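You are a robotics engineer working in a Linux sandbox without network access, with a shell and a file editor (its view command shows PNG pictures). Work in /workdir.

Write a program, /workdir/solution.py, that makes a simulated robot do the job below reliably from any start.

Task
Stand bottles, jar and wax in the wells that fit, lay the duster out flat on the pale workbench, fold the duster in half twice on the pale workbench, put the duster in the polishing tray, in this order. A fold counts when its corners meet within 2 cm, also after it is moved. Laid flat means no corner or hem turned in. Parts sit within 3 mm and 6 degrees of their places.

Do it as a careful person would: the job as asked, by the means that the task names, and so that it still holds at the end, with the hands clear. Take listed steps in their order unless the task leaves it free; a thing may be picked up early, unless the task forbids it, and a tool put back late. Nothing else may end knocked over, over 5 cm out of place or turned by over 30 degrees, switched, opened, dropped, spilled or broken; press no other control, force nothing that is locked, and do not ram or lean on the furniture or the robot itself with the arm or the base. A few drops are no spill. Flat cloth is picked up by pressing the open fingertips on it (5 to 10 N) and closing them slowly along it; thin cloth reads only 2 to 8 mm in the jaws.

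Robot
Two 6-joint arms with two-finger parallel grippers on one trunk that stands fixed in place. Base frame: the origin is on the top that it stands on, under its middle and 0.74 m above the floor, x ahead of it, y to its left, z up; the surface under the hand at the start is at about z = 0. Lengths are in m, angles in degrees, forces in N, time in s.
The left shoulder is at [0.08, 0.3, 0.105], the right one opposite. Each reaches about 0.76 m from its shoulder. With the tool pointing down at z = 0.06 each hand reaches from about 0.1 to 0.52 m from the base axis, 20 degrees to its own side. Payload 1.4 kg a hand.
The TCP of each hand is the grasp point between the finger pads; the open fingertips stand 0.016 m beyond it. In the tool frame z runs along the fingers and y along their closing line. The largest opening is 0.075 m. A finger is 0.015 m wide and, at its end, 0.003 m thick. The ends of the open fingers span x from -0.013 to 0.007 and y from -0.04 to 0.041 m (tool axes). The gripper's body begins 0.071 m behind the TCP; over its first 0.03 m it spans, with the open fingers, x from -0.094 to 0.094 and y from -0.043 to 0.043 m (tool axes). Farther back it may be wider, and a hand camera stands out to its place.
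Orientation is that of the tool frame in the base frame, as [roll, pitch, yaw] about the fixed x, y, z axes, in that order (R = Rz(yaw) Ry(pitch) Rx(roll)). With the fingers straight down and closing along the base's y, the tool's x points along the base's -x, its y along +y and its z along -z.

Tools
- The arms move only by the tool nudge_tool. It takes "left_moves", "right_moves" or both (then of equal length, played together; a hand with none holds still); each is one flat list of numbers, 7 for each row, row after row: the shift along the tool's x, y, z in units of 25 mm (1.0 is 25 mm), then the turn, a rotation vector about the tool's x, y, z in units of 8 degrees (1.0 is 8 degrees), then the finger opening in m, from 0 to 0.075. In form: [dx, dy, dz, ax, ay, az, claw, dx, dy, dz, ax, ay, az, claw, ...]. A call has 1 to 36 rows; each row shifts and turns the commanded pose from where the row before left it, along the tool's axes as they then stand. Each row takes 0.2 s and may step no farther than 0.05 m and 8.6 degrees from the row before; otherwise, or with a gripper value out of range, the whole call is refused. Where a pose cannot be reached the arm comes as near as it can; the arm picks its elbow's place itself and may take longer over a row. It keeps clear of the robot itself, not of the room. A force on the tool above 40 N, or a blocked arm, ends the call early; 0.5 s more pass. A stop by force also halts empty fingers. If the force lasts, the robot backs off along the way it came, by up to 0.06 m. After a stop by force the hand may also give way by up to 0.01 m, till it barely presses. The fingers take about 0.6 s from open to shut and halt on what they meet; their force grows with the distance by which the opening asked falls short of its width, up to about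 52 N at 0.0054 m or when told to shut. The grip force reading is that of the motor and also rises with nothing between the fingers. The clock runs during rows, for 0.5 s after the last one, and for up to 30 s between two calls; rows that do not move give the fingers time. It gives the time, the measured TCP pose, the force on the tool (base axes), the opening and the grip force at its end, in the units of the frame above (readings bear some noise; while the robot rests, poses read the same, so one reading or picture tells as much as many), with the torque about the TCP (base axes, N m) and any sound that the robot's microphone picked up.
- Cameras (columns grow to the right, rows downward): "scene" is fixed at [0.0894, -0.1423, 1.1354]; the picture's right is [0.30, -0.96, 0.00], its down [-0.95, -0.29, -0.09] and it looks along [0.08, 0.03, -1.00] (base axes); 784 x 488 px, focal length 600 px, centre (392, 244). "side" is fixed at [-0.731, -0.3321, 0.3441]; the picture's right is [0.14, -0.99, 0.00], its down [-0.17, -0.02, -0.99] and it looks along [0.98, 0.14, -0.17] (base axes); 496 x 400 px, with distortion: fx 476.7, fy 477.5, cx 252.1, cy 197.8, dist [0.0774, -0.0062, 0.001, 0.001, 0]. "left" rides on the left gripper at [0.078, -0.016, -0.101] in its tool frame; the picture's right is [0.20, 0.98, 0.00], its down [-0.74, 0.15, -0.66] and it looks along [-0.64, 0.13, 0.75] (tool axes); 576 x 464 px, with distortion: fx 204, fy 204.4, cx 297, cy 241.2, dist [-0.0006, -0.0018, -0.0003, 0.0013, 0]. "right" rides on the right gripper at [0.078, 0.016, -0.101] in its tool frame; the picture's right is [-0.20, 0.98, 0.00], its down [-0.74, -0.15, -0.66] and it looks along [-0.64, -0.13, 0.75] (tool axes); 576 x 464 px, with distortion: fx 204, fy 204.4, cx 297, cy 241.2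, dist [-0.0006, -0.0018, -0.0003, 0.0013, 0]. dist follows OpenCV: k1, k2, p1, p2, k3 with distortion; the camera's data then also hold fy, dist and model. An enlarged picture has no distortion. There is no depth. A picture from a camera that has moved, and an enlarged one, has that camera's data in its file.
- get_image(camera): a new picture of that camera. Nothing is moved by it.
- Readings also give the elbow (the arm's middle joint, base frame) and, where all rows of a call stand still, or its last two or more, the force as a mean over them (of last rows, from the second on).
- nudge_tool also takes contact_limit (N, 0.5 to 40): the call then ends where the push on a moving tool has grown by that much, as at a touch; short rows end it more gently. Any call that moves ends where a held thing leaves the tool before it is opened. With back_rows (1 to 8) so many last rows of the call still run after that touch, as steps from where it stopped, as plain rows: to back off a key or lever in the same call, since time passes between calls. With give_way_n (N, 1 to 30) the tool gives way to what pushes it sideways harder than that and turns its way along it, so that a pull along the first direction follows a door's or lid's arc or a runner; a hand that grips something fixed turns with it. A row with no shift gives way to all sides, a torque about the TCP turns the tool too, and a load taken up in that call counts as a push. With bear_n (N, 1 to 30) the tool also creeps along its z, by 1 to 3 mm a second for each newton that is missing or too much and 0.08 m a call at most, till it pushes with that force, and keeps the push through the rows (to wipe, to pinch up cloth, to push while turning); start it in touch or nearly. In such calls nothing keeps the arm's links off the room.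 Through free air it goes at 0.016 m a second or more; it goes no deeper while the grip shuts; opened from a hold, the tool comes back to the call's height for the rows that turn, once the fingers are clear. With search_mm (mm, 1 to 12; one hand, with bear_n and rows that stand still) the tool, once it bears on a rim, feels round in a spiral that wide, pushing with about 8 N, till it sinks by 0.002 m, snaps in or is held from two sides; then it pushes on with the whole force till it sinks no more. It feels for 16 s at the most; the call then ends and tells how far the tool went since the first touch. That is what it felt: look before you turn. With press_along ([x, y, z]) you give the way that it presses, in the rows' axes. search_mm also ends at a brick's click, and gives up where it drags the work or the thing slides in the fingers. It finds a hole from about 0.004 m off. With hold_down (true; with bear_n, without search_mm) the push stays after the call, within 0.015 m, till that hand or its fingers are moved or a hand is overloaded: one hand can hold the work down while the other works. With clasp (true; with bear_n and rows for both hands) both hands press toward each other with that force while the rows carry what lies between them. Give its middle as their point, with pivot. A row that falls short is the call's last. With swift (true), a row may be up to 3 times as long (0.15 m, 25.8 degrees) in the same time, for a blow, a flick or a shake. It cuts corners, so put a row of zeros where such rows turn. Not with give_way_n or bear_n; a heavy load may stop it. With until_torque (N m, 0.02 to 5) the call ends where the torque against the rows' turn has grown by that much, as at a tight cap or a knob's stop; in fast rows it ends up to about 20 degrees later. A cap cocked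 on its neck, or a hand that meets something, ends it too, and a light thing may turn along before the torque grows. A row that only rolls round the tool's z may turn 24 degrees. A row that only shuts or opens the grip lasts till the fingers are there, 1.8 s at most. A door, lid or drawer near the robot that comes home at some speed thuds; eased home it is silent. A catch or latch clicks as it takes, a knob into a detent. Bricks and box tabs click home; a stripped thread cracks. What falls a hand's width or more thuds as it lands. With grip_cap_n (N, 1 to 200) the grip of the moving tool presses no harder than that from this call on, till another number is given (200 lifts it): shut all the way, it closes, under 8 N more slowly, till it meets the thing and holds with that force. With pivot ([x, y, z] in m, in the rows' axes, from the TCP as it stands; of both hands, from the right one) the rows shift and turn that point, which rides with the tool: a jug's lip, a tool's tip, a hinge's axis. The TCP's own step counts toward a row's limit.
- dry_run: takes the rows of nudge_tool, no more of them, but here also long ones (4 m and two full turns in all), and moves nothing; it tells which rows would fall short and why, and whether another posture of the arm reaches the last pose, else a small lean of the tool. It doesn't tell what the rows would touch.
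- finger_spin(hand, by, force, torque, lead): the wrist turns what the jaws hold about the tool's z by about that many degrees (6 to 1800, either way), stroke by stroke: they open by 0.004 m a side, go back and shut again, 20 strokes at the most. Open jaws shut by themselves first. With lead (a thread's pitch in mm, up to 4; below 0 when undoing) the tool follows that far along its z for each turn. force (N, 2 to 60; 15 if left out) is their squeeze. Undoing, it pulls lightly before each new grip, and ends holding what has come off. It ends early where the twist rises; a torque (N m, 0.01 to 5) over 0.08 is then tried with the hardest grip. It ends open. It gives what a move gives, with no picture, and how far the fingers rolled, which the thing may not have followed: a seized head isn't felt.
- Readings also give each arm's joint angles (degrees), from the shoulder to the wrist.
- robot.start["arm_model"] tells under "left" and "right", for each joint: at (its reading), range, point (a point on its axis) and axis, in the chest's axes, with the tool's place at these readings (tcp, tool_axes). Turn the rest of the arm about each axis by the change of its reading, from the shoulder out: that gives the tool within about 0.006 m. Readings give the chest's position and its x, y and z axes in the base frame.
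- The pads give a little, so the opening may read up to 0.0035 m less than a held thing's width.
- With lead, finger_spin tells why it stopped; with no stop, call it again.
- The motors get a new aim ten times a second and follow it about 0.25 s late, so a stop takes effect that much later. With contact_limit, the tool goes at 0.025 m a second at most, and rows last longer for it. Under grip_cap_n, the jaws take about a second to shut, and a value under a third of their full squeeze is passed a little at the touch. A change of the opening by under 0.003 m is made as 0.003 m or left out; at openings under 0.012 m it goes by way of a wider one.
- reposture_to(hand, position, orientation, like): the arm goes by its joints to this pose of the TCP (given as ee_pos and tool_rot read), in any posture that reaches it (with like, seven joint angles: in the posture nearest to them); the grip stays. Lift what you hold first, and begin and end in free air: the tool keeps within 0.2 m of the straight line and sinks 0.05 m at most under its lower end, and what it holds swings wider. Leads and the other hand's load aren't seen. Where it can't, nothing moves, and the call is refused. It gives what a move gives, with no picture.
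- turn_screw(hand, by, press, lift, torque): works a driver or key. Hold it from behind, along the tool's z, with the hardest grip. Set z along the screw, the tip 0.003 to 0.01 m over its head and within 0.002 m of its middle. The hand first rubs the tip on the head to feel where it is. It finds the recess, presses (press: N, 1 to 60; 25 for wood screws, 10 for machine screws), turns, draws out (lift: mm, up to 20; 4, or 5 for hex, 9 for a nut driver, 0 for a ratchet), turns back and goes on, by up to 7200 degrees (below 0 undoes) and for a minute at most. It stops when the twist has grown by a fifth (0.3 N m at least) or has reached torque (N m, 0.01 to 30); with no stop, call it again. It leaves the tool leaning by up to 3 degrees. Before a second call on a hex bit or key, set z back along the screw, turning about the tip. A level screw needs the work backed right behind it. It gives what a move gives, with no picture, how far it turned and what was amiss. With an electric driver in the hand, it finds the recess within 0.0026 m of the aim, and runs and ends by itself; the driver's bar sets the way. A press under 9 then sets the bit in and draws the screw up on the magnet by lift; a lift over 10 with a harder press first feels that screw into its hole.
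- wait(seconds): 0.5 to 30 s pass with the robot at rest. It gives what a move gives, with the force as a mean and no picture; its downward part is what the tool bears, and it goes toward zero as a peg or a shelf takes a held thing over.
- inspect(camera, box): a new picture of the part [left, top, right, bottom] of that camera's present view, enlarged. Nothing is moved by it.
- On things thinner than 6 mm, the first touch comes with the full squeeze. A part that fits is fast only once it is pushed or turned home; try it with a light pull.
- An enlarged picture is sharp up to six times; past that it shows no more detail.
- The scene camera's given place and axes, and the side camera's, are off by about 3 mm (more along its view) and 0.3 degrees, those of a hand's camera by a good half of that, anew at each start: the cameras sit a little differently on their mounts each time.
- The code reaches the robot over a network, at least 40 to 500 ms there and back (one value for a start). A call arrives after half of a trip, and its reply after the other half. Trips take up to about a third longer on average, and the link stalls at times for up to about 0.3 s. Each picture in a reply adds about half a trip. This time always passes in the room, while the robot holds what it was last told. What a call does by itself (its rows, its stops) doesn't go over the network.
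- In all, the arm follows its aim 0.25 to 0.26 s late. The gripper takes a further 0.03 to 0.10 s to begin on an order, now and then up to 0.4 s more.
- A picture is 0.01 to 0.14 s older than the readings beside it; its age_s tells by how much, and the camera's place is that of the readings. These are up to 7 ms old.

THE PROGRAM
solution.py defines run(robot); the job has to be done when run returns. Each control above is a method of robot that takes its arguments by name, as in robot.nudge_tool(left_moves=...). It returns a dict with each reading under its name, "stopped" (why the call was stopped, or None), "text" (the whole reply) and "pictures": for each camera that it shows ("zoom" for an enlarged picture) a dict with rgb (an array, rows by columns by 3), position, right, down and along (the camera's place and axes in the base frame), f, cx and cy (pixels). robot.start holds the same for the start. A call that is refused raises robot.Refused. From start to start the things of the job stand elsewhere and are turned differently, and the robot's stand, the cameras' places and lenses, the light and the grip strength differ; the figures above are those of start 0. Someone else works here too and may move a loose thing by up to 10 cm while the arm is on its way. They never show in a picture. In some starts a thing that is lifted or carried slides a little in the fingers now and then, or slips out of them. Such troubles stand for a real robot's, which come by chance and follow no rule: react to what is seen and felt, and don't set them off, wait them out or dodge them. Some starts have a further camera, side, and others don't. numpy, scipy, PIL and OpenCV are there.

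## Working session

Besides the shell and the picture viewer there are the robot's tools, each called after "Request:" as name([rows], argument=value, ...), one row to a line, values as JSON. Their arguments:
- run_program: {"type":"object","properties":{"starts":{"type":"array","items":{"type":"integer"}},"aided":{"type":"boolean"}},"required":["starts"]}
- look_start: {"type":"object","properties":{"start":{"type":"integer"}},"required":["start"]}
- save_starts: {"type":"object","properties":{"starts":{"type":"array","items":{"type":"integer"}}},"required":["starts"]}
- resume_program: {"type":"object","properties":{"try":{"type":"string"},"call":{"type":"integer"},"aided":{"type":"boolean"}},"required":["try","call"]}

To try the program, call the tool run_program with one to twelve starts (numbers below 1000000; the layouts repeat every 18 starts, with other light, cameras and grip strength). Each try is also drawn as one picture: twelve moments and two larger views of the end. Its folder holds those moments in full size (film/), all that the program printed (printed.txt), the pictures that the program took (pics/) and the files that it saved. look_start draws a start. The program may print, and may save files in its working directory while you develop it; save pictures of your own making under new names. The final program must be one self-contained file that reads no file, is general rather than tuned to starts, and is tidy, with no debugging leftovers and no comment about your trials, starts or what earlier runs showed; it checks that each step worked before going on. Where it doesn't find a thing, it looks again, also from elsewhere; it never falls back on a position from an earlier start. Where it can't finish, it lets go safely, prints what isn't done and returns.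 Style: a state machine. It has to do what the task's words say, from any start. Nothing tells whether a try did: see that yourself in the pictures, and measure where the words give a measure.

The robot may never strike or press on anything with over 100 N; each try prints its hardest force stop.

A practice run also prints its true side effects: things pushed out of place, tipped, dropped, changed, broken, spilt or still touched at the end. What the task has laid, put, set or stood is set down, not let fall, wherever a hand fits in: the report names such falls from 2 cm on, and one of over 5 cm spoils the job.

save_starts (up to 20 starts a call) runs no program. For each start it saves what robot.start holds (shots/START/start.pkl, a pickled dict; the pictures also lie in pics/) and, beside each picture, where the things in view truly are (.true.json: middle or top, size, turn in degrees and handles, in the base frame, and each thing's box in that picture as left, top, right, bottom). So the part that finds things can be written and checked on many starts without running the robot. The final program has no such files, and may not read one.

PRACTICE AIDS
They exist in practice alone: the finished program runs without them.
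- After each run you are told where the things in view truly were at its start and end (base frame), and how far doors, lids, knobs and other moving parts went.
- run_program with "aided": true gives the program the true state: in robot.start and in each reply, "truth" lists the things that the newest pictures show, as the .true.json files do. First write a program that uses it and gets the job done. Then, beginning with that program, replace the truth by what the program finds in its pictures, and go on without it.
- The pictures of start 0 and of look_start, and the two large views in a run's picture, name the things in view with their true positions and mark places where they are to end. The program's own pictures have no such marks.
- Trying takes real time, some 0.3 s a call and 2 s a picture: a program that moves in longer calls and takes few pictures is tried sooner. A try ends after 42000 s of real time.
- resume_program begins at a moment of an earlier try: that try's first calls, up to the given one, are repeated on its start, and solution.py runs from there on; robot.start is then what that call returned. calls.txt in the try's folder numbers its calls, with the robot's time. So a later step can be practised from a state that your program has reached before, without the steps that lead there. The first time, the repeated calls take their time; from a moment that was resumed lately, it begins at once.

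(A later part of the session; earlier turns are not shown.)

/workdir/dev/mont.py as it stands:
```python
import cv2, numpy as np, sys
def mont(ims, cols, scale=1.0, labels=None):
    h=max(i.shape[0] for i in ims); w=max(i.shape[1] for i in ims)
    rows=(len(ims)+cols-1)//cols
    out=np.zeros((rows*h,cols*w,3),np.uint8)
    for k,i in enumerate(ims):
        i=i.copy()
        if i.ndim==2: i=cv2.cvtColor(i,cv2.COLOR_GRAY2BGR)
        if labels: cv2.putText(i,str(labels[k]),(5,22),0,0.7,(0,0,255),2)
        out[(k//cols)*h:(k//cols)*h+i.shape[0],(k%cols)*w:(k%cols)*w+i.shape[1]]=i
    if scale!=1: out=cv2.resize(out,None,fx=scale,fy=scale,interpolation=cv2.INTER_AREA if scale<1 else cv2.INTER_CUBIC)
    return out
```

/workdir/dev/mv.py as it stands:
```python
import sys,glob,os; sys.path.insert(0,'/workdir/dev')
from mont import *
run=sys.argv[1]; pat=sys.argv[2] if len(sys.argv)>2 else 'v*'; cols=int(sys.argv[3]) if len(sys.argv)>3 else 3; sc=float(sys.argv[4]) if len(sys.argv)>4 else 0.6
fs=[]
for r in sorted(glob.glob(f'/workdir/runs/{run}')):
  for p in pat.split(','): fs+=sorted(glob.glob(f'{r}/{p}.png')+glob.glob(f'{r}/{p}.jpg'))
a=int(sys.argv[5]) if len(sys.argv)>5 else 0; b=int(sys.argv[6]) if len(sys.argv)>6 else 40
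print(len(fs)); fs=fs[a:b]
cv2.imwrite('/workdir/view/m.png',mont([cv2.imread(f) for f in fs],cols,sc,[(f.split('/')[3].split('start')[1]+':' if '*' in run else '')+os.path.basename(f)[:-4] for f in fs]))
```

View /workdir/view/m.png

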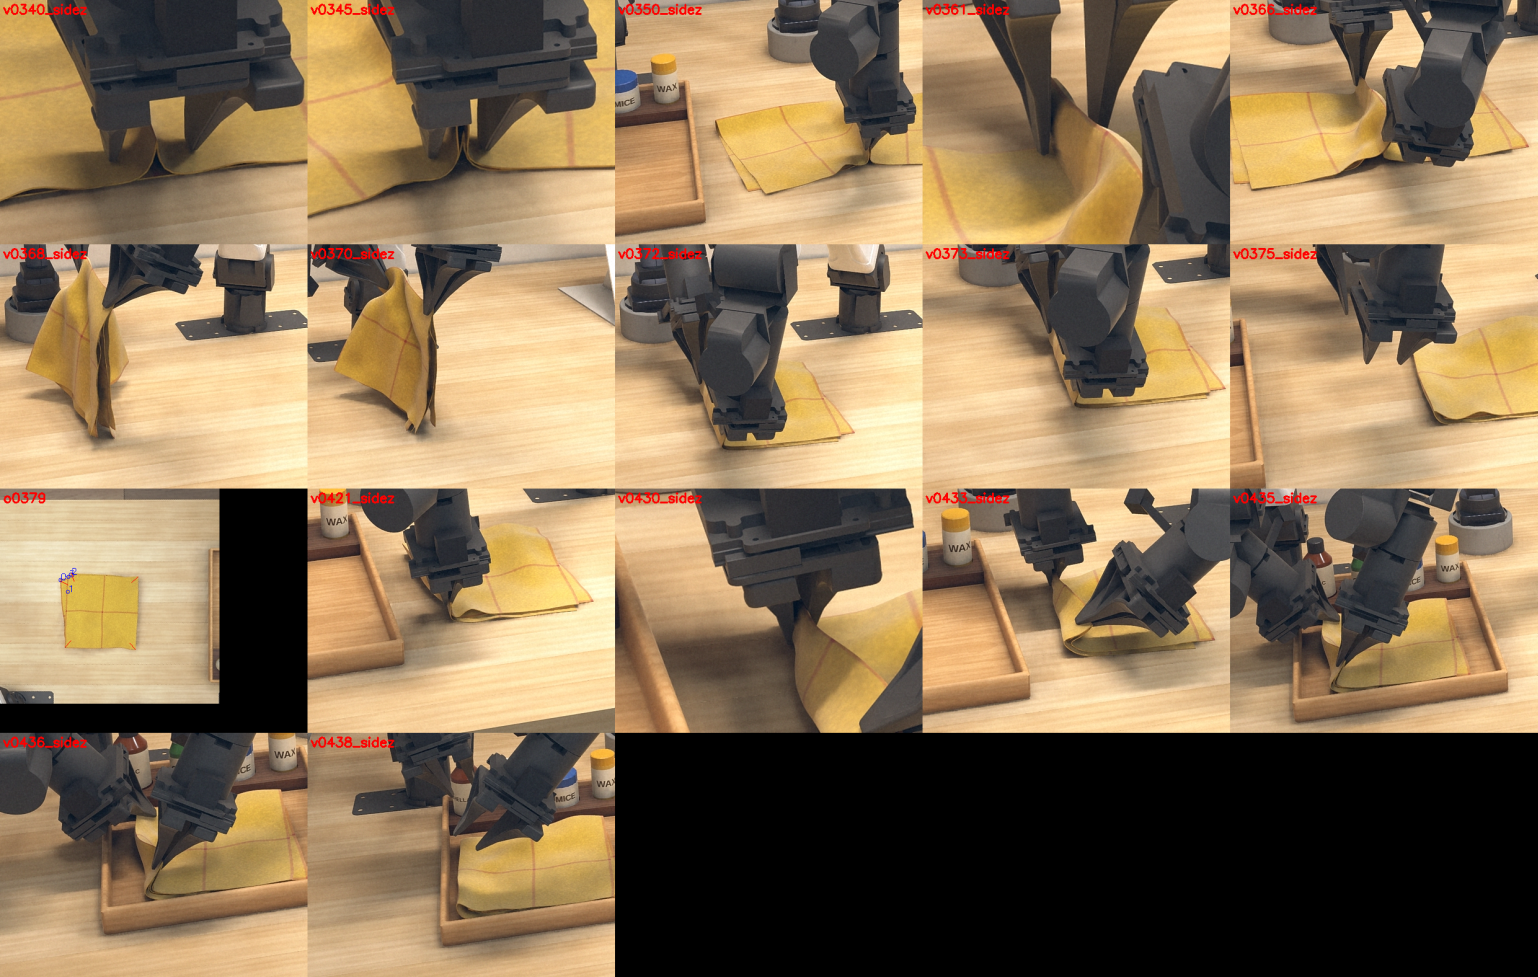

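```bash
cd /workdir; ls runs/091_start9 | grep -E "v04[45].*png"; python3 dev/mv.py 091_start9 'v044*,v0450*' 3 0.7; cat parts/30_tray.py
```

```text
v0441_scenez.png
v0443_scenez.png
v0446_left.png
v0450_right.png
v0452_scenez.png
v0454_scenez.png
v0457_left.png
4

# ------------------------------------------------------ the tray and its things

FLOOR, RACK_TOP, RIM_TOP, RACK_FRONT = 0.006, 0.0203, 0.028, 0.08
TRAY_HALF, TRAY_INNER = np.array([0.12, 0.16]), np.array([0.1132, 0.1532])
FREE_FLOOR = np.array([0.0, -0.036])
TINT_SPREAD = np.array([0.3, 0.12, 0.16])


class Container:
    """A round container, its well in the tray's axes, and the coloured rings by which it is known.

    A ring is (height, inner radius, outer radius, tints against the tray's floor); the first is the top.
    """

    def __init__(self, name, well_x, well_radius, radius, grip_height, rings):
        self.name, self.well, self.well_radius = name, vec(well_x, 0.116), well_radius
        self.radius, self.grip_height, self.rings = radius, grip_height, rings
        self.height, self.foot = rings[0][0], None

    def find(self, cam, layers, tray):
        """Look for the container in and round the tray; tells whether it was seen."""
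        grid = Grid(tray.middle - 0.33, tray.middle + 0.33, 0.0015)
        away = np.hypot(*(np.indices((45, 45)) - 22)) * grid.cell
        score = np.exp(-tray.gap(grid.places()) / 0.15)
        for height, inner, outer, tint in self.rings:
            pixels = project(cam, np.dstack([grid.places(), np.full(grid.shape, FLOOR + height)]))
            alike = np.exp(-0.5 * (((sample(layers, pixels) - tint) / TINT_SPREAD) ** 2).sum(-1)) * in_picture(cam, pixels)
            within, around = (cv2.filter2D(alike, -1, ring / ring.sum()) for ring in
                              ((away >= inner) & (away <= outer), abs(away - outer - 0.005) < 0.002))
            score = score * (np.sqrt(abs(within)) if inner else np.maximum(within - around, 0))
        if score.max() < 0.12:
            return False
        place = grid.place(np.unravel_index(score.argmax(), score.shape))
        level = FLOOR if tray.gap(place) == 0 else 0.0
        top = on_level(vec(place, FLOOR + self.height), cam["position"], level + self.height)
        self.foot = vec(self.fit_top(cam, layers, top)[0], level)
        return True

    def fit_top(self, cam, layers, top):
        """The middle of the circle at which the top's colour ends, and the share of it that shows clearly."""
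        rays = np.array([vec(toward(angle), 0) for angle in range(0, 360, 10)])
        radius, offsets = self.rings[0][2], np.arange(-0.004, 0.0041, 0.0004)
        for _ in range(2):
            own = np.median(sample(layers, project(cam, top + 0.5 * radius * rays)), 0)
            seen = sample(layers, project(cam, top + (radius + offsets)[:, None] * rays[:, None]))
            place, size = strongest_steps(np.minimum(np.linalg.norm(seen - own, axis=-1), 0.5), offsets)
            fit = least_squares(lambda x: rays[:, :2] @ x[:2] + x[2] - 1000 * place, np.zeros(3), loss="cauchy", f_scale=0.4)
            top = top + vec(fit.x[:2], 0) / 1000
        return top[:2], float(((abs(fit.fun) < 1) & (size > 0.04)).mean())


def make_containers():
    return [Container("shellac bottle", -0.085, 0.020, 0.0195, 0.052,
                      [(0.095, 0, 0.0095, (-0.45, -0.22, -0.33)), (0.068, 0.012, 0.018, (-0.89, 0.27, -0.11))]),
            Container("pumice jar", 0.030, 0.025, 0.0245, 0.041, [(0.055, 0, 0.0245, (-0.2, -0.46, -0.7))]),
            Container("wax stick", 0.089, 0.0165, 0.016, 0.052, [(0.075, 0, 0.016, (0.22, -0.01, 0.4))]),
            Container("oil bottle", -0.030, 0.013, 0.0125, 0.046,
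                      [(0.080, 0, 0.008, (0.47, -0.24, -0.28)), (0.056, 0.008, 0.012, (-0.6, -0.35, 0.08))])]


def tints(rgb, blur):
    """Log brightness, redness and yellowness, which the light changes only by a constant."""
    r, g, b = np.moveaxis(np.log(cv2.GaussianBlur(rgb.astype(np.float32), (0, 0), blur) + 4), -1, 0)
    return g, r - g, g - b


def edge_layers(rgb, blur):
    """The two images in which the tray's edges are sought: brightness and warmth."""
    light, red, yellow = tints(rgb, blur)
    return np.dstack([np.exp(light) / 100, 3 * red + 1.5 * yellow])


class Edges:
    """Points on a model's outlines, with normals, the layer that shows them and their sense."""

    def __init__(self):
        self.parts = []

    def add(self, points, normals, layer, sense, visible=True):
        count = len(points)
        rest = [np.broadcast_to(v, count) for v in (layer, sense, visible)]
        self.parts.append((points, np.broadcast_to(normals, points.shape), *rest))

    def arrays(self):
        return [np.concatenate(column) for column in zip(*self.parts)]


def on_level(points, eye, z):
    """Where the sight lines through the points cross the level z."""
    return points + (eye - points) * ((z - points[..., 2]) / (eye[2] - points[..., 2]))[..., None]


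def hidden_by(points, eye, foot, radius, height):
    """Which points an upright cylinder hides from the eye."""
    low, run = points[:, :2], (on_level(points, eye, foot[2] + height) - points)[:, :2]
    t = np.clip(((foot[:2] - low) * run).sum(1) / ((run ** 2).sum(1) + 1e-12), 0, 1)
    return np.linalg.norm(low + t[:, None] * run - foot[:2], axis=1) < radius


class Tray:
    """The tray's place, the outline of cloth in it, and the model of its edges, which also serves to locate cameras."""

    def __init__(self, containers):
        self.containers = containers
        self.middle, self.yaw = None, 0.0
        self.cloth = np.ones((1, 2))

    def to_base(self, local):
        return np.asarray(local) @ rot_z(self.yaw).T + vec(self.middle, 0)

    def to_local(self, points):
        return (np.asarray(points) - vec(self.middle, 0)) @ rot_z(self.yaw)

    def put(self, place):
        """Note a new place (x, y, yaw); what stands in the tray goes along."""
        things = [(t, self.to_local(t.foot)) for t in self.containers if t.foot is not None]
        self.middle, self.yaw = place[:2], place[2]
        for thing, local in things:
            thing.foot = self.to_base(local)

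    def outline(self, grow=0.0, z=0.0):
        return self.to_base([vec((TRAY_HALF + grow) * s, z) for s in ((1, 1), (-1, 1), (-1, -1), (1, -1))])

    def well(self, thing):
        return self.to_base(vec(thing.well, FLOOR))

    def seated(self, thing):
        return dist(thing.foot, self.well(thing)) < 0.003

    def gap(self, places):
        """Level distance of places from the tray's outside."""
        local = (np.asarray(places)[..., :2] - self.middle) @ rot_z(self.yaw)[:2, :2]
        return np.linalg.norm(np.maximum(abs(local) - TRAY_HALF, 0), axis=-1)

    def find_containers(self, cam):
        """Note where the containers stand; gives those that the picture does not show."""
        layers = np.dstack(tints(cam["rgb"], 0.6))
        floor = self.to_base(patch((-0.1, -0.14), (0.1, 0.07), 15) + FLOOR * UP)
        layers -= np.median(sample(layers, project(cam, floor)), 0)
        return [thing for thing in self.containers if not thing.find(cam, layers, self)]

    def edges(self, eye):
        """The edges that show from the eye: points, normals, layers and senses, in the base frame."""
        eye_local, model = self.to_local(eye), Edges()
        ring = np.array([vec(toward(a), 0) for a in range(0, 360, 10)])

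        def over_rim(points):
            return (abs(on_level(points, eye_local, RIM_TOP)[:, :2]) < TRAY_INNER - 0.003).all(1)

        def straight(axis, at, z, ends, count):
            points = np.column_stack([np.full(count, at), np.linspace(*ends, count), np.full(count, z)])
            return points[:, [1, 0, 2]] if axis else points

        for thing in self.containers:
            top, bottom = (vec(thing.well, z) + thing.well_radius * ring for z in (RACK_TOP, FLOOR))
            past = [np.linalg.norm(on_level(p, eye_local, z)[:, :2] - thing.well, axis=1) - thing.well_radius
                    for p, z in ((top, FLOOR), (bottom, RACK_TOP))]
            model.add(top, ring, 0, np.sign(past[0]), (abs(past[0]) > 0.003) & over_rim(top))
            model.add(bottom, ring, 0, -1, (past[1] < -0.003) & over_rim(bottom))
        front = straight(1, RACK_FRONT, RACK_TOP if eye_local[1] > RACK_FRONT else FLOOR, (-0.1, 0.1), 30)
        model.add(front, [0, -1, 0], 0, 1, over_rim(front))
        for axis, sign in itertools.product((0, 1), (-1, 1)):
            normal, out = sign * np.eye(3)[axis], sign * eye_local[axis]
            if (axis, sign) != (1, -1):
                ends, count = ((-0.1, 0.1), 30) if axis else ((0.09, 0.143), 10)
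                z = RACK_TOP if out < TRAY_INNER[axis] else 0.026
                model.add(straight(axis, sign * TRAY_INNER[axis], z, ends, count), normal, 0, 1)
            span = TRAY_HALF[1 - axis] - 0.015
            z = 0.0236 if out < TRAY_HALF[axis] else 0.005
            model.add(straight(axis, sign * (TRAY_HALF[axis] + 0.0004), z, (-span, span), 32), normal, 1, -1)
        points, normals, layers, senses, visible = model.arrays()
        points, normals = self.to_base(points), normals @ rot_z(self.yaw).T
        for thing in self.containers:
            if thing.foot is not None:
                visible = visible & ~hidden_by(points, eye, thing.foot, thing.radius + 0.005, thing.height + 0.003)
        return points[visible], normals[visible], layers[visible], senses[visible]

    def find(self, cam, yaws=range(0, 360, 3)):
        """Search a whole scene picture for a warm rectangle with a dark rack at one end."""
        grid = Grid([-0.05, -0.55], [0.75, 0.55], 0.004)
        rgb, seen = grid.picture(cam, 0.015)
        light, red, yellow = tints(rgb, 0.8)
        wood = seen & (yellow > np.percentile(yellow[seen], 45))
        warm = np.clip((red - np.median(red[wood])) / 0.1, -0.3, 1) * seen
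        rack = np.clip((np.median(light[wood]) - light) / 0.5, 0, 1) * np.clip(warm, 0, 1)
        cells = (np.moveaxis(np.indices((113, 113)), 0, -1) - 56) * grid.cell
        rough = []
        for yaw in yaws:
            local = cells @ rot_z(yaw)[:2, :2]
            inside = (abs(local) < TRAY_HALF).all(-1)
            around = (abs(local) < TRAY_HALF + 0.025).all(-1) & ~inside
            end = inside & (local[..., 1] > RACK_FRONT)
            score = sum(cv2.filter2D(layer.astype(np.float32), -1, (a / a.sum() - b / b.sum()).astype(np.float32))
                        for layer, a, b in ((warm, inside, around), (rack, end, inside & ~end)))
            rough.append((score.max(), grid.place(np.unravel_index(score.argmax(), score.shape)), yaw))
        fits = []
        while rough:
            _, middle, yaw = max(rough, key=lambda r: r[0])
            rough = [r for r in rough if abs(wrap(r[2] - yaw)) > 25]
            for rack_hidden in (0, 0.02, 0.04, 0.06):
                self.put(vec(middle + rack_hidden * toward(yaw + 90), yaw))
                fits.append((self.fit(cam, doubt=14), self.middle, self.yaw))
        agreement, *place = max(fits, key=lambda f: f[0])
        self.put(vec(*place))
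        return agreement

    def fit(self, cam, blocked=None, doubt=9):
        """Refine a place that is off by up to doubt mm; gives how well the picture agrees."""
        pixel = cam["f"] / dist(cam["position"], vec(self.middle, 0)) / 1000
        for reach in (doubt, 9, 5, 3, 1.5, 1):
            found = EdgeMatch(cam, self.edges(cam["position"]), max(reach * pixel, 2), blocked)
            if found.count < 40:
                return 0.0
            pivot = vec(self.middle, 0)
            fit = least_squares(lambda x: found.misfit(nudged(cam, vec(x[:2], 0, 0, 0, x[2]), pivot)), np.zeros(3),
                                loss="cauchy", f_scale=max(0.5, reach * pixel / 5))
            self.put(vec(self.middle - fit.x[:2] / 1000, self.yaw - fit.x[2]))
        return self.agreement(cam, blocked, pixel)

    def agreement(self, cam, blocked, pixel):
        """The share of edges that show where they should, along the worse of the tray's axes; 0 if the rack doesn't."""
        light = tints(cam["rgb"], 1)[0]
        rack, floor = (np.median(sample(light, project(cam, self.to_base(
            [vec(x, y, z) for x in np.linspace(-0.1, 0.1, 21) for y in ys]))))
            for ys, z in (((0.087, 0.147), RACK_TOP), ((-0.087, -0.145), FLOOR)))
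        edges = self.edges(cam["position"])
        lengthwise = abs(edges[1] @ rot_z(self.yaw))[:, 0] > 0.7
        matches = [EdgeMatch(cam, [part[group] for part in edges], max(4 * pixel, 2), blocked) for group in (lengthwise, ~lengthwise)]
        return min(match.agreement(cam, max(1.0, 2 * pixel), 0.15) for match in matches) * (floor - rack > 0.12)

    def locate_camera(self, cam, pivot, spread, search):
        """Where a hand camera truly was, from the tray's edges: camera, covariance and agreement."""
        blocked = finger_mask(cam["rgb"])
        results = []
        for change in self.likely_turns(cam, pivot, blocked) if search else [np.zeros(6)]:
            for reach in (8, 5, 3, 2):
                now = nudged(cam, change, pivot)
                found = EdgeMatch(now, self.edges(now["position"]), reach, blocked)
                if found.count < 25:
                    break
                fit = least_squares(lambda x: vec(found.misfit(nudged(cam, x, pivot)), 0.4 * x / spread), change,
                                    loss="cauchy", f_scale=max(0.4, reach / 5))
                change = fit.x
            else:
                now = nudged(cam, change, pivot)
                at_camera = np.eye(6)
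                at_camera[:3, 3:] = np.radians(1000) * np.cross(np.eye(3), now["position"] - pivot).T
                covariance = at_camera @ np.linalg.inv(fit.jac.T @ fit.jac) @ at_camera.T * 0.5
                results.append((now, covariance, found.agreement(now, 0.8)))
        return max(results, key=lambda r: r[2], default=(cam, None, 0.0))

    def likely_turns(self, cam, pivot, blocked):
        """The few turns of a camera that bring the model's edges nearest to the picture's."""
        points, normals, layers, senses = self.edges(cam["position"])
        across = image_normals(cam, points, normals)
        steps = np.arange(-7.5, 7.6, 1.5)
        changes = np.array([vec(0, 0, 0, turn) for turn in itertools.product(steps, repeat=3)])
        pixels = np.array([project(nudged(cam, x, pivot), points) for x in changes])
        image = edge_layers(cam["rgb"], 2.5)
        jump = (sample(image, pixels + 3 * across) - sample(image, pixels - 3 * across))[:, np.arange(len(points)), layers]
        usable = in_picture(cam, pixels, 3) & (sample(blocked, pixels) == 0)
        chosen = []
        for k in np.argsort(-(np.clip(jump * senses, -0.3, 0.3) * usable).sum(1)):
            if all(abs(changes[k] - other).max() > 2 for other in chosen):
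                chosen.append(changes[k])
                if len(chosen) == 4:
                    break
        return chosen


def finger_mask(rgb):
    """The dark grey gripper in the lower part of a hand picture."""
    smooth = cv2.GaussianBlur(rgb.astype(np.float32), (0, 0), 1.5)
    most, least = smooth.max(2), smooth.min(2)
    mask = (most - least < 0.22 * most + 3) & (most < 110)
    mask[:int(0.41 * len(mask))] = False
    return cv2.dilate(mask.astype(np.uint8), np.ones((9, 9), np.uint8))


def image_normals(cam, points, normals):
    """Unit vectors in the picture across level edges, on the side of their normals."""
    pixels = project(cam, points)
    across = (project(cam, points + 1e-4 * np.cross(normals, UP)) - pixels)[:, ::-1] * [1, -1]
    across /= np.linalg.norm(across, axis=1, keepdims=True) + 1e-12
    return across * np.sign(((project(cam, points + 1e-4 * normals) - pixels) * across).sum(1))[:, None]


def strongest_steps(profiles, offsets):
    """Place and size of the steepest rise in each profile, favouring the middle."""
    slope, offsets = profiles[:, 2:] - profiles[:, :-2], offsets[1:-1]
    k = np.clip((slope * np.exp(-0.5 * (offsets / offsets[-1]) ** 2)).argmax(1), 1, len(offsets) - 2)
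    before, peak, after = (slope[np.arange(len(k)), k + d] for d in (-1, 0, 1))
    fine = 0.5 * (before - after) / np.minimum(before - 2 * peak + after, -1e-9)
    return offsets[k] + np.clip(fine, -1, 1) * (offsets[1] - offsets[0]), peak * (peak >= before) * (peak >= after)


class EdgeMatch:
    """A model's edge points paired with the edges found next to them in a picture."""

    def __init__(self, cam, edges, reach, blocked=None):
        pixels = project(cam, edges[0])
        usable = in_picture(cam, pixels, 3) & (True if blocked is None else sample(blocked, pixels) == 0)
        points, normals, layers, senses, pixels = (a[usable] for a in (*edges, pixels))
        across = image_normals(cam, points, normals)
        offsets = np.arange(-reach - 1, reach + 1.01, 0.5)
        profiles = sample(edge_layers(cam["rgb"], max(0.9, reach / 4)), pixels[:, None] + offsets[:, None] * across[:, None])
        place, size = strongest_steps(profiles[np.arange(len(points)), :, layers] * senses[:, None], offsets)
        good = size > 0.012
        self.total, self.count = len(points), good.sum()
        self.points, self.across, self.pixels = points[good], across[good], (pixels + place[:, None] * across)[good]
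        self.weight = (np.minimum(size / 0.06, 1) * np.where(layers == 1, 0.5, 1))[good]

    def distances(self, cam):
        return ((project(cam, self.points) - self.pixels) * self.across).sum(1)

    def misfit(self, cam):
        return self.distances(cam) * self.weight

    def agreement(self, cam, within, weight=0.0):
        return float(((abs(self.distances(cam)) < within) & (self.weight > weight)).sum() / max(self.total, 1))
```

View /workdir/view/m.png

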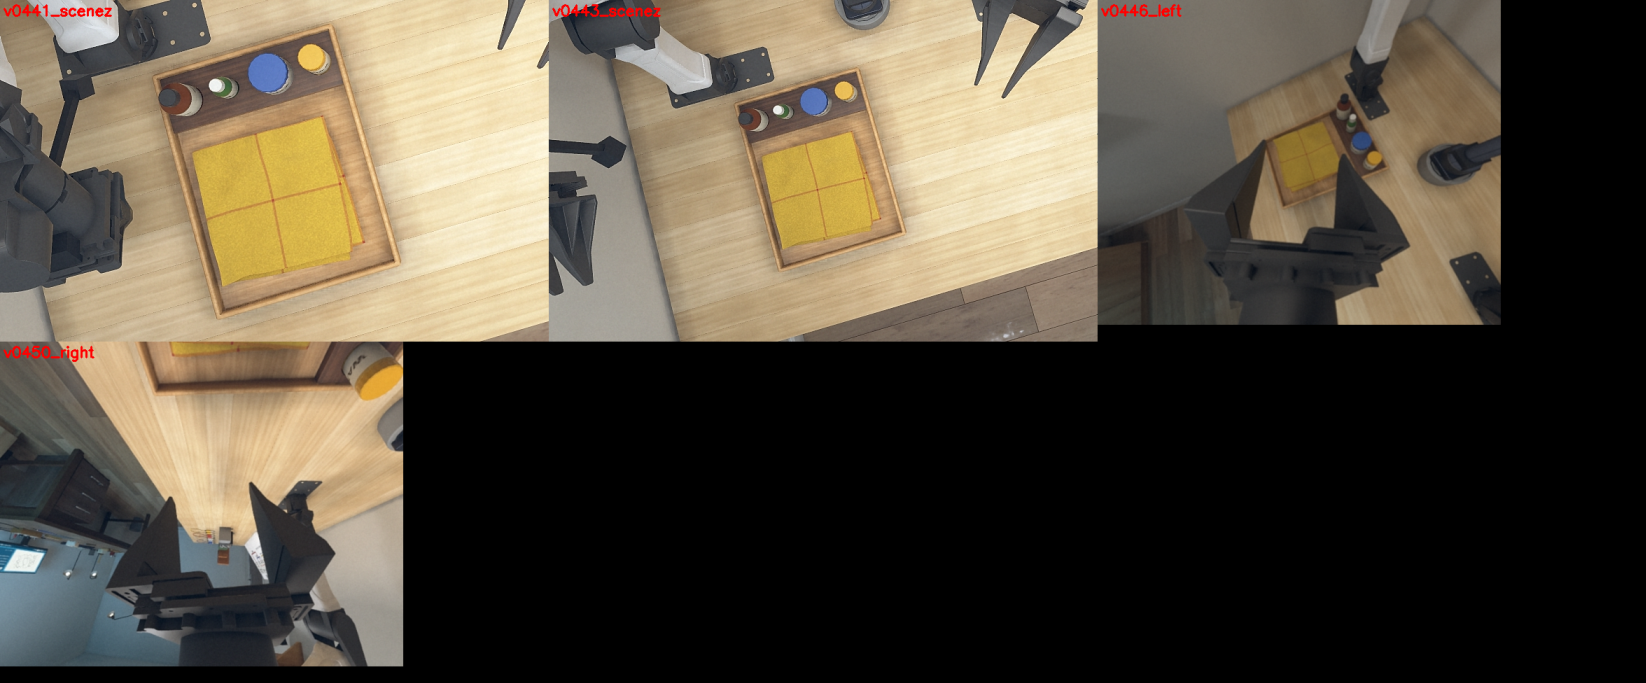

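```bash
cd /workdir; cat parts/10_base.py | sed -n 1,40p; grep -n -A12 "def yellower_than_wood" parts/*.py; cat parts/40_room.py
```

```text
"""Stand four containers in their wells, spread and fold a duster, and put it in the tray."""
import contextlib
import functools
import itertools

import cv2
import numpy as np
from scipy import ndimage
from scipy.optimize import least_squares

# ------------------------------------------------------------------ geometry

UP = np.array([0.0, 0.0, 1.0])


class Setback(Exception):
    """A step did not work out; the state machine decides what follows."""


def vec(*parts):
    return np.hstack(parts).astype(float)


def unit(v):
    v = np.asarray(v, float)
    return v / (np.linalg.norm(v) + 1e-12)


def dist(a, b):
    return float(np.linalg.norm(np.asarray(a, float) - b))


def wrap(angle, period=360.0):
    return (angle + period / 2) % period - period / 2


def heading(v):
    return float(np.degrees(np.arctan2(v[1], v[0])))


parts/40_room.py:7:def yellower_than_wood(rgb, bench):
parts/40_room.py-8-    """How much yellower each cell is than the wood among the bench's cells: cloth is more so, grey things are less."""
parts/40_room.py-9-    yellow, wood = tints(rgb, 0.7)[2], 0.3
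parts/40_room.py-10-    for window in (0.2, 0.1):
parts/40_room.py-11-        wood = np.median(np.append(yellow[bench & (abs(yellow - wood) < window)], wood))
parts/40_room.py-12-    return yellow - wood
parts/40_room.py-13-
parts/40_room.py-14-
parts/40_room.py-15-def prism_gap(level_gap, z, top):
parts/40_room.py-16-    return np.hypot(level_gap, np.maximum(z - top, 0))
parts/40_room.py-17-
parts/40_room.py-18-
parts/40_room.py-19-def ball_gap(ours, theirs):
# ------------------------------------------------------------------- the room

RAISED = [(-35, 75, 60), (-10, 70, 70), (-25, 105, 70), (-10, 35, 65), (20, 45, 70), (-30, 50, 60)]
BACK_LIMIT, FRONT_LIMIT, SIDE_LIMIT, CLUTTER_TOP, OVERHEAD = -0.17, 0.72, 0.43, 0.28, 0.9


def yellower_than_wood(rgb, bench):
    """How much yellower each cell is than the wood among the bench's cells: cloth is more so, grey things are less."""
    yellow, wood = tints(rgb, 0.7)[2], 0.3
    for window in (0.2, 0.1):
        wood = np.median(np.append(yellow[bench & (abs(yellow - wood) < window)], wood))
    return yellow - wood


def prism_gap(level_gap, z, top):
    return np.hypot(level_gap, np.maximum(z - top, 0))


def ball_gap(ours, theirs):
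    return float((np.linalg.norm(ours[0][:, None] - theirs[0], axis=2) - ours[1][:, None] - theirs[1]).min())


class Room:
    """What the arms must keep clear of, and the ways round it."""

    def __init__(self, rig, tray):
        self.rig, self.tray = rig, tray
        self.grid = Grid([-0.25, -1.0], [0.8, 1.0], 0.005)
        self.bare, self.overseen = np.zeros((2, *self.grid.shape), bool)
        self.clutter_gap = np.ones(self.grid.shape)
        self.front, self.open_side = FRONT_LIMIT, 0

    def survey(self, cam):
        """Note what a picture shows of the bench: its bare parts, its front edge and the clutter at its sides."""
        rgb, seen = self.grid.picture(cam)
        x, y = np.moveaxis(self.grid.places(), -1, 0)
        seen &= np.hypot(x - cam["position"][0], y - cam["position"][1]) < 2.2 * cam["position"][2]
        bench = seen & (self.bare if self.bare.any() else x < 0.45)
        if bench.sum() < 1000:
            return
        bare = ndimage.binary_opening(seen & (yellower_than_wood(rgb, bench) > -0.085), iterations=2)
        overhead = cam["position"][2] > OVERHEAD
        self.overseen |= seen & overhead
        self.bare |= bare & (overhead | ~self.overseen | (abs(y) > SIDE_LIMIT))
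        shares = self.bare[:, abs(y[0]) < SIDE_LIMIT].mean(1)
        self.front = float(x[(x[:, 0] > 0.4) & (shares < 0.3) | (x[:, 0] > FRONT_LIMIT), 0][0]) - 0.012
        clutter = ~self.bare & (abs(y) > SIDE_LIMIT + 0.07) & (x < self.front - 0.03)
        self.clutter_gap = ndimage.distance_transform_edt(~ndimage.binary_opening(clutter)) * self.grid.cell

    def clearance(self, arm, q, width=OPEN, touching=False, spare=None, others=True):
        """Least gap between an arm and its surroundings; touching fingers may be at bench or tray."""
        centres, radii = arm.spheres(q, width)
        x, y, z = centres.T
        low = np.minimum(z, prism_gap(self.tray.gap(centres), z, RIM_TOP))
        low[:4] += touching
        gaps = [low, x - BACK_LIMIT, FRONT_LIMIT - x, np.hypot(x, y) - 0.045,
                prism_gap(self.grid.read(self.clutter_gap, centres), z, CLUTTER_TOP)]
        gaps += [SIDE_LIMIT - side * y for side in (1, -1) if side != self.open_side]
        gaps += [prism_gap(np.maximum(np.hypot(x - t.foot[0], y - t.foot[1]) - t.radius, 0), z, t.foot[2] + t.height)
                 for t in self.tray.containers if t.foot is not None and t is not spare]
        for other in self.rig.arms:
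            mount = prism_gap(np.maximum(np.hypot(x - other.axis[0], y - other.axis[1]) - 0.05, 0), z, 0.14)
            plate = np.linalg.norm(np.maximum(abs(centres[:, :2] - other.axis[:2]) - [0.04, 0.1], 0), axis=1)
            gaps += [np.minimum(mount, prism_gap(plate, z, 0.02)) + (np.arange(len(z)) > 19)]
            if others and other is not arm:
                theirs, sizes = other.resting_spheres()
                gaps.append((np.linalg.norm(centres[:, None] - theirs, axis=2) - sizes).min(1) - 0.02)
        return float((np.min(gaps, 0) - radii).min())

    def route(self, arm, goal, margin):
        """A joint path to the goal that keeps its distance, by way of raised postures if need be."""
        if not arm.fell_short:
            arm.aim = arm.motor_pose()
        start = arm.motor_joints(arm.aim)
        margin = min(margin, *(self.clearance(arm, q, arm.width) - 0.004 for q in (start, goal)))
        leaving, arriving = ([vec(q[0], *posture, 0, q[5]) for posture in RAISED] for q in (start, goal))
        ahead = [vec(bearing, *posture, 0, 0) for bearing in (-20 * arm.side, 0) for posture in RAISED]
        ways = [[]] + [[q] for q in leaving + arriving + ahead] + [[a, b] for a in leaving for b in arriving]
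        ways += [[a, b, c] for a, c in zip(leaving, arriving) for b in ahead]
        ways += [[arm.joints_for(*arm.raised(0.06)), *way] for way in ways[:25]]
        legs = {}

        def leg(a, b):
            key = a.tobytes() + b.tobytes()
            if key not in legs:
                path = arm.sweep(a, b)
                legs[key] = path if all(self.clearance(arm, q, arm.width) >= margin for q in path) else None
            return legs[key]

        for stops in sorted(([start, *way, goal] for way in ways), key=lambda s: abs(np.diff(s, axis=0))[:, :5].sum()):
            if all(leg(a, b) for a, b in zip(stops, stops[1:])):
                return [q for a, b in zip(stops, stops[1:]) for q in leg(a, b)]
        return None

    def travel(self, arm, goal, width=None):
        self.make_way(arm, [goal])
        path = self.route(arm, goal, 0.02 if arm.calibrated else 0.04)
        if path is None:
            raise Setback(f"no free way for the {arm.name} arm")
        if arm.play(path, width):
            raise Setback(f"the {arm.name} arm met something on its way")

    def make_way(self, arm, path, gap=0.05):
        """Send the other arm off if it stands near a path of this one."""
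        other = self.rig.other(arm)
        taken = [np.concatenate(part) for part in zip(*(arm.spheres(q, OPEN) for q in path))]
        if ball_gap(taken, other.resting_spheres()) < gap and not other.holding:
            self.stand_aside(other, lambda q: max(gap + 0.03 - ball_gap(taken, other.spheres(q, OPEN)), 0))

    def hidden(self, arm, q, points):
        """Which points the arm hides from the scene camera."""
        centres, radii = arm.spheres(q, arm.width)
        eye = self.rig.scene["position"]
        rays = (points - eye) / np.linalg.norm(points - eye, axis=1, keepdims=True)
        return (np.linalg.norm(np.cross(rays[:, None], centres - eye), axis=2) < radii + 0.02).any(1)

    def clear_view(self, points):
        """Take the arms out of the scene camera's view of the points; one that is hemmed in waits for the other."""
        waiting = sorted(self.rig.arms, key=lambda arm: arm.tip()[2])
        for arm in waiting:
            if self.hidden(arm, arm.motor_joints(arm.aim), points).any() or arm.tip()[2] < 0.15:
                if not self.stand_aside(arm, lambda q: self.hidden(arm, q, points).mean()) and len(waiting) == 2:
                    self.make_way(arm, [arm.motor_joints()], 0.1)
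                    waiting.append(arm)

    def stand_aside(self, arm, cost):
        """Raise an arm to the posture of least cost that it can get to; tells whether there was one."""
        now = arm.motor_joints(arm.aim)
        spots = [vec(arm.side * bearing, *posture, 0, 0) for bearing in range(-50, 111, 10) for posture in RAISED]
        spots = [q for q in spots if self.clearance(arm, q) > 0.03 and arm.side * arm.true_pose(q)[0][1] > 0.12]
        for q in sorted(spots, key=lambda q: cost(q) + abs(q - now).sum() / 20000)[:15]:
            path = self.route(arm, q, 0.02 if arm.calibrated else 0.04)
            if abs(q - now).max() < 1 or (path and not arm.play(path)):
                return True
        return False

    def arm_mask(self, cam):
        """Where the arms show in a picture of the scene camera."""
        mask = np.zeros(cam["rgb"].shape[:2], np.uint8)
        for arm in self.rig.arms:
            centres, radii = arm.resting_spheres()
            sizes = cam["f"] * (radii + 0.012) / ((centres - cam["position"]) @ cam["along"])
            for pixel, size in zip(project(cam, centres), sizes):
                cv2.circle(mask, tuple(int(v) for v in pixel), int(size), 1, -1)
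        return mask


# ---------------------------------------------------------------- calibration

def hand_camera_at(arm, q):
    """The hand camera as it would stand at joint angles q."""
    p, R = arm.true_pose(q)
    return carried(arm.camera, R, p)


def hand_picture(rig, arm):
    arm.hold()
    return arm.true_camera(rig.picture(arm.name), arm.motor_joints())


def in_hand_view(cam, points):
    """Which points show in a hand picture beside and above the fingers."""
    pixels = project(cam, points)
    size = np.array(cam["rgb"].shape[1::-1])
    u, v = (pixels / size).T
    return in_picture(cam, pixels, 10) & ((v < 0.46) | ((abs(u - 0.5) > 0.27) & (v < 0.62)))


def look_at(room, arm, points):
    """A picture of the points by a hand camera, from where it sees most of them and steeply."""
    random, views = np.random.default_rng(0), []
    for q in random.uniform([-110, -40, 30, 0, -70, -100], [110, 50, 120, 78, 70, 100], (3000, 6)):
        cam = hand_camera_at(arm, q)
        steepness = unit(cam["position"] - points.mean(0))[2]
        views.append((in_hand_view(cam, points).mean() + 0.5 * steepness, q))
    for _, q in sorted(views, key=lambda view: -view[0]):
        if arm.true_pose(q)[0][2] > 0.15 and room.clearance(arm, q, others=False) > 0.04:
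            room.make_way(arm, [q])
            if room.route(arm, q, 0.02):
                room.travel(arm, q, OPEN)
                cam = hand_picture(room.rig, arm)
                room.survey(cam)
                return cam
    raise Setback(f"the {arm.name} hand has nowhere to look from")


def tray_views(room, arm, count):
    """Postures, as unlike each other as can be, from which the hand camera sees the tray well."""
    tray, random = room.tray, np.random.default_rng(0)
    wells = np.array([tray.well(thing) for thing in tray.containers])
    views = []
    for _ in range(6000):
        p = vec(random.uniform(0.1, 0.55), arm.side * random.uniform(-0.12, 0.38), random.uniform(0.11, 0.22))
        bearing = arm.bearing(p)
        R = leaning(bearing + random.uniform(-110, 110), random.uniform(0, 40), bearing + random.uniform(-50, 50))
        q = arm.joints_for(p, R)
        if slack(q) < 4:
            continue
        cam = hand_camera_at(arm, q)
        if (in_hand_view(cam, wells).sum() >= 3 and in_hand_view(cam, tray.outline()).sum() >= 2
                and dist(cam["position"], vec(tray.middle, 0)) < 0.42 and room.clearance(arm, q, others=False) > 0.045):
            views.append((dist(cam["position"], wells.mean(0)), q))
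    views = [q for _, q in sorted(views, key=lambda v: v[0])[:max(len(views) // 2, 3 * count)]]
    chosen = views[:1]
    while len(chosen) < min(count, len(views)):
        chosen.append(max(views, key=lambda q: min(dist(q, other) for other in chosen)))
    order = chosen[:1]
    while len(order) < len(chosen):
        order.append(min((q for q in chosen if not any(q is o for o in order)), key=lambda q: dist(q, order[-1])))
    return order


def sight_tray(room, arm):
    """Locate the hand camera by the tray, and learn from that."""
    cam, q = room.rig.picture(arm.name), arm.motor_joints()
    unsure = len(arm.sightings) < 3
    spread = vec([12] * 3, [3] * 3) if unsure else vec([5] * 3, [1.2] * 3)
    seen, covariance, agreement = room.tray.locate_camera(arm.true_camera(cam, q), arm.pose()[0] + 0.1 * UP,
                                                          spread, unsure)
    if agreement > 0.5:
        arm.learn(cam, q, seen, covariance)
        room.survey(seen)


def calibrate(room, arm):
    """Show the tray to the hand camera from several postures and fit the arm's errors."""
    arm.sightings, arm.errors = [], 0 * arm.errors
    for q in tray_views(room, arm, 9):
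        room.make_way(arm, [q])
        if room.route(arm, q, 0.04):
            room.travel(arm, q, OPEN)
            arm.hold()
            sight_tray(room, arm)
    misfit = abs(arm.misfit(arm.errors))[len(arm.errors):]
    if len(arm.sightings) < 5 or np.median(misfit) > 1.5:
        raise Setback(f"the {arm.name} arm could not be calibrated")
    arm.calibrated = True
```

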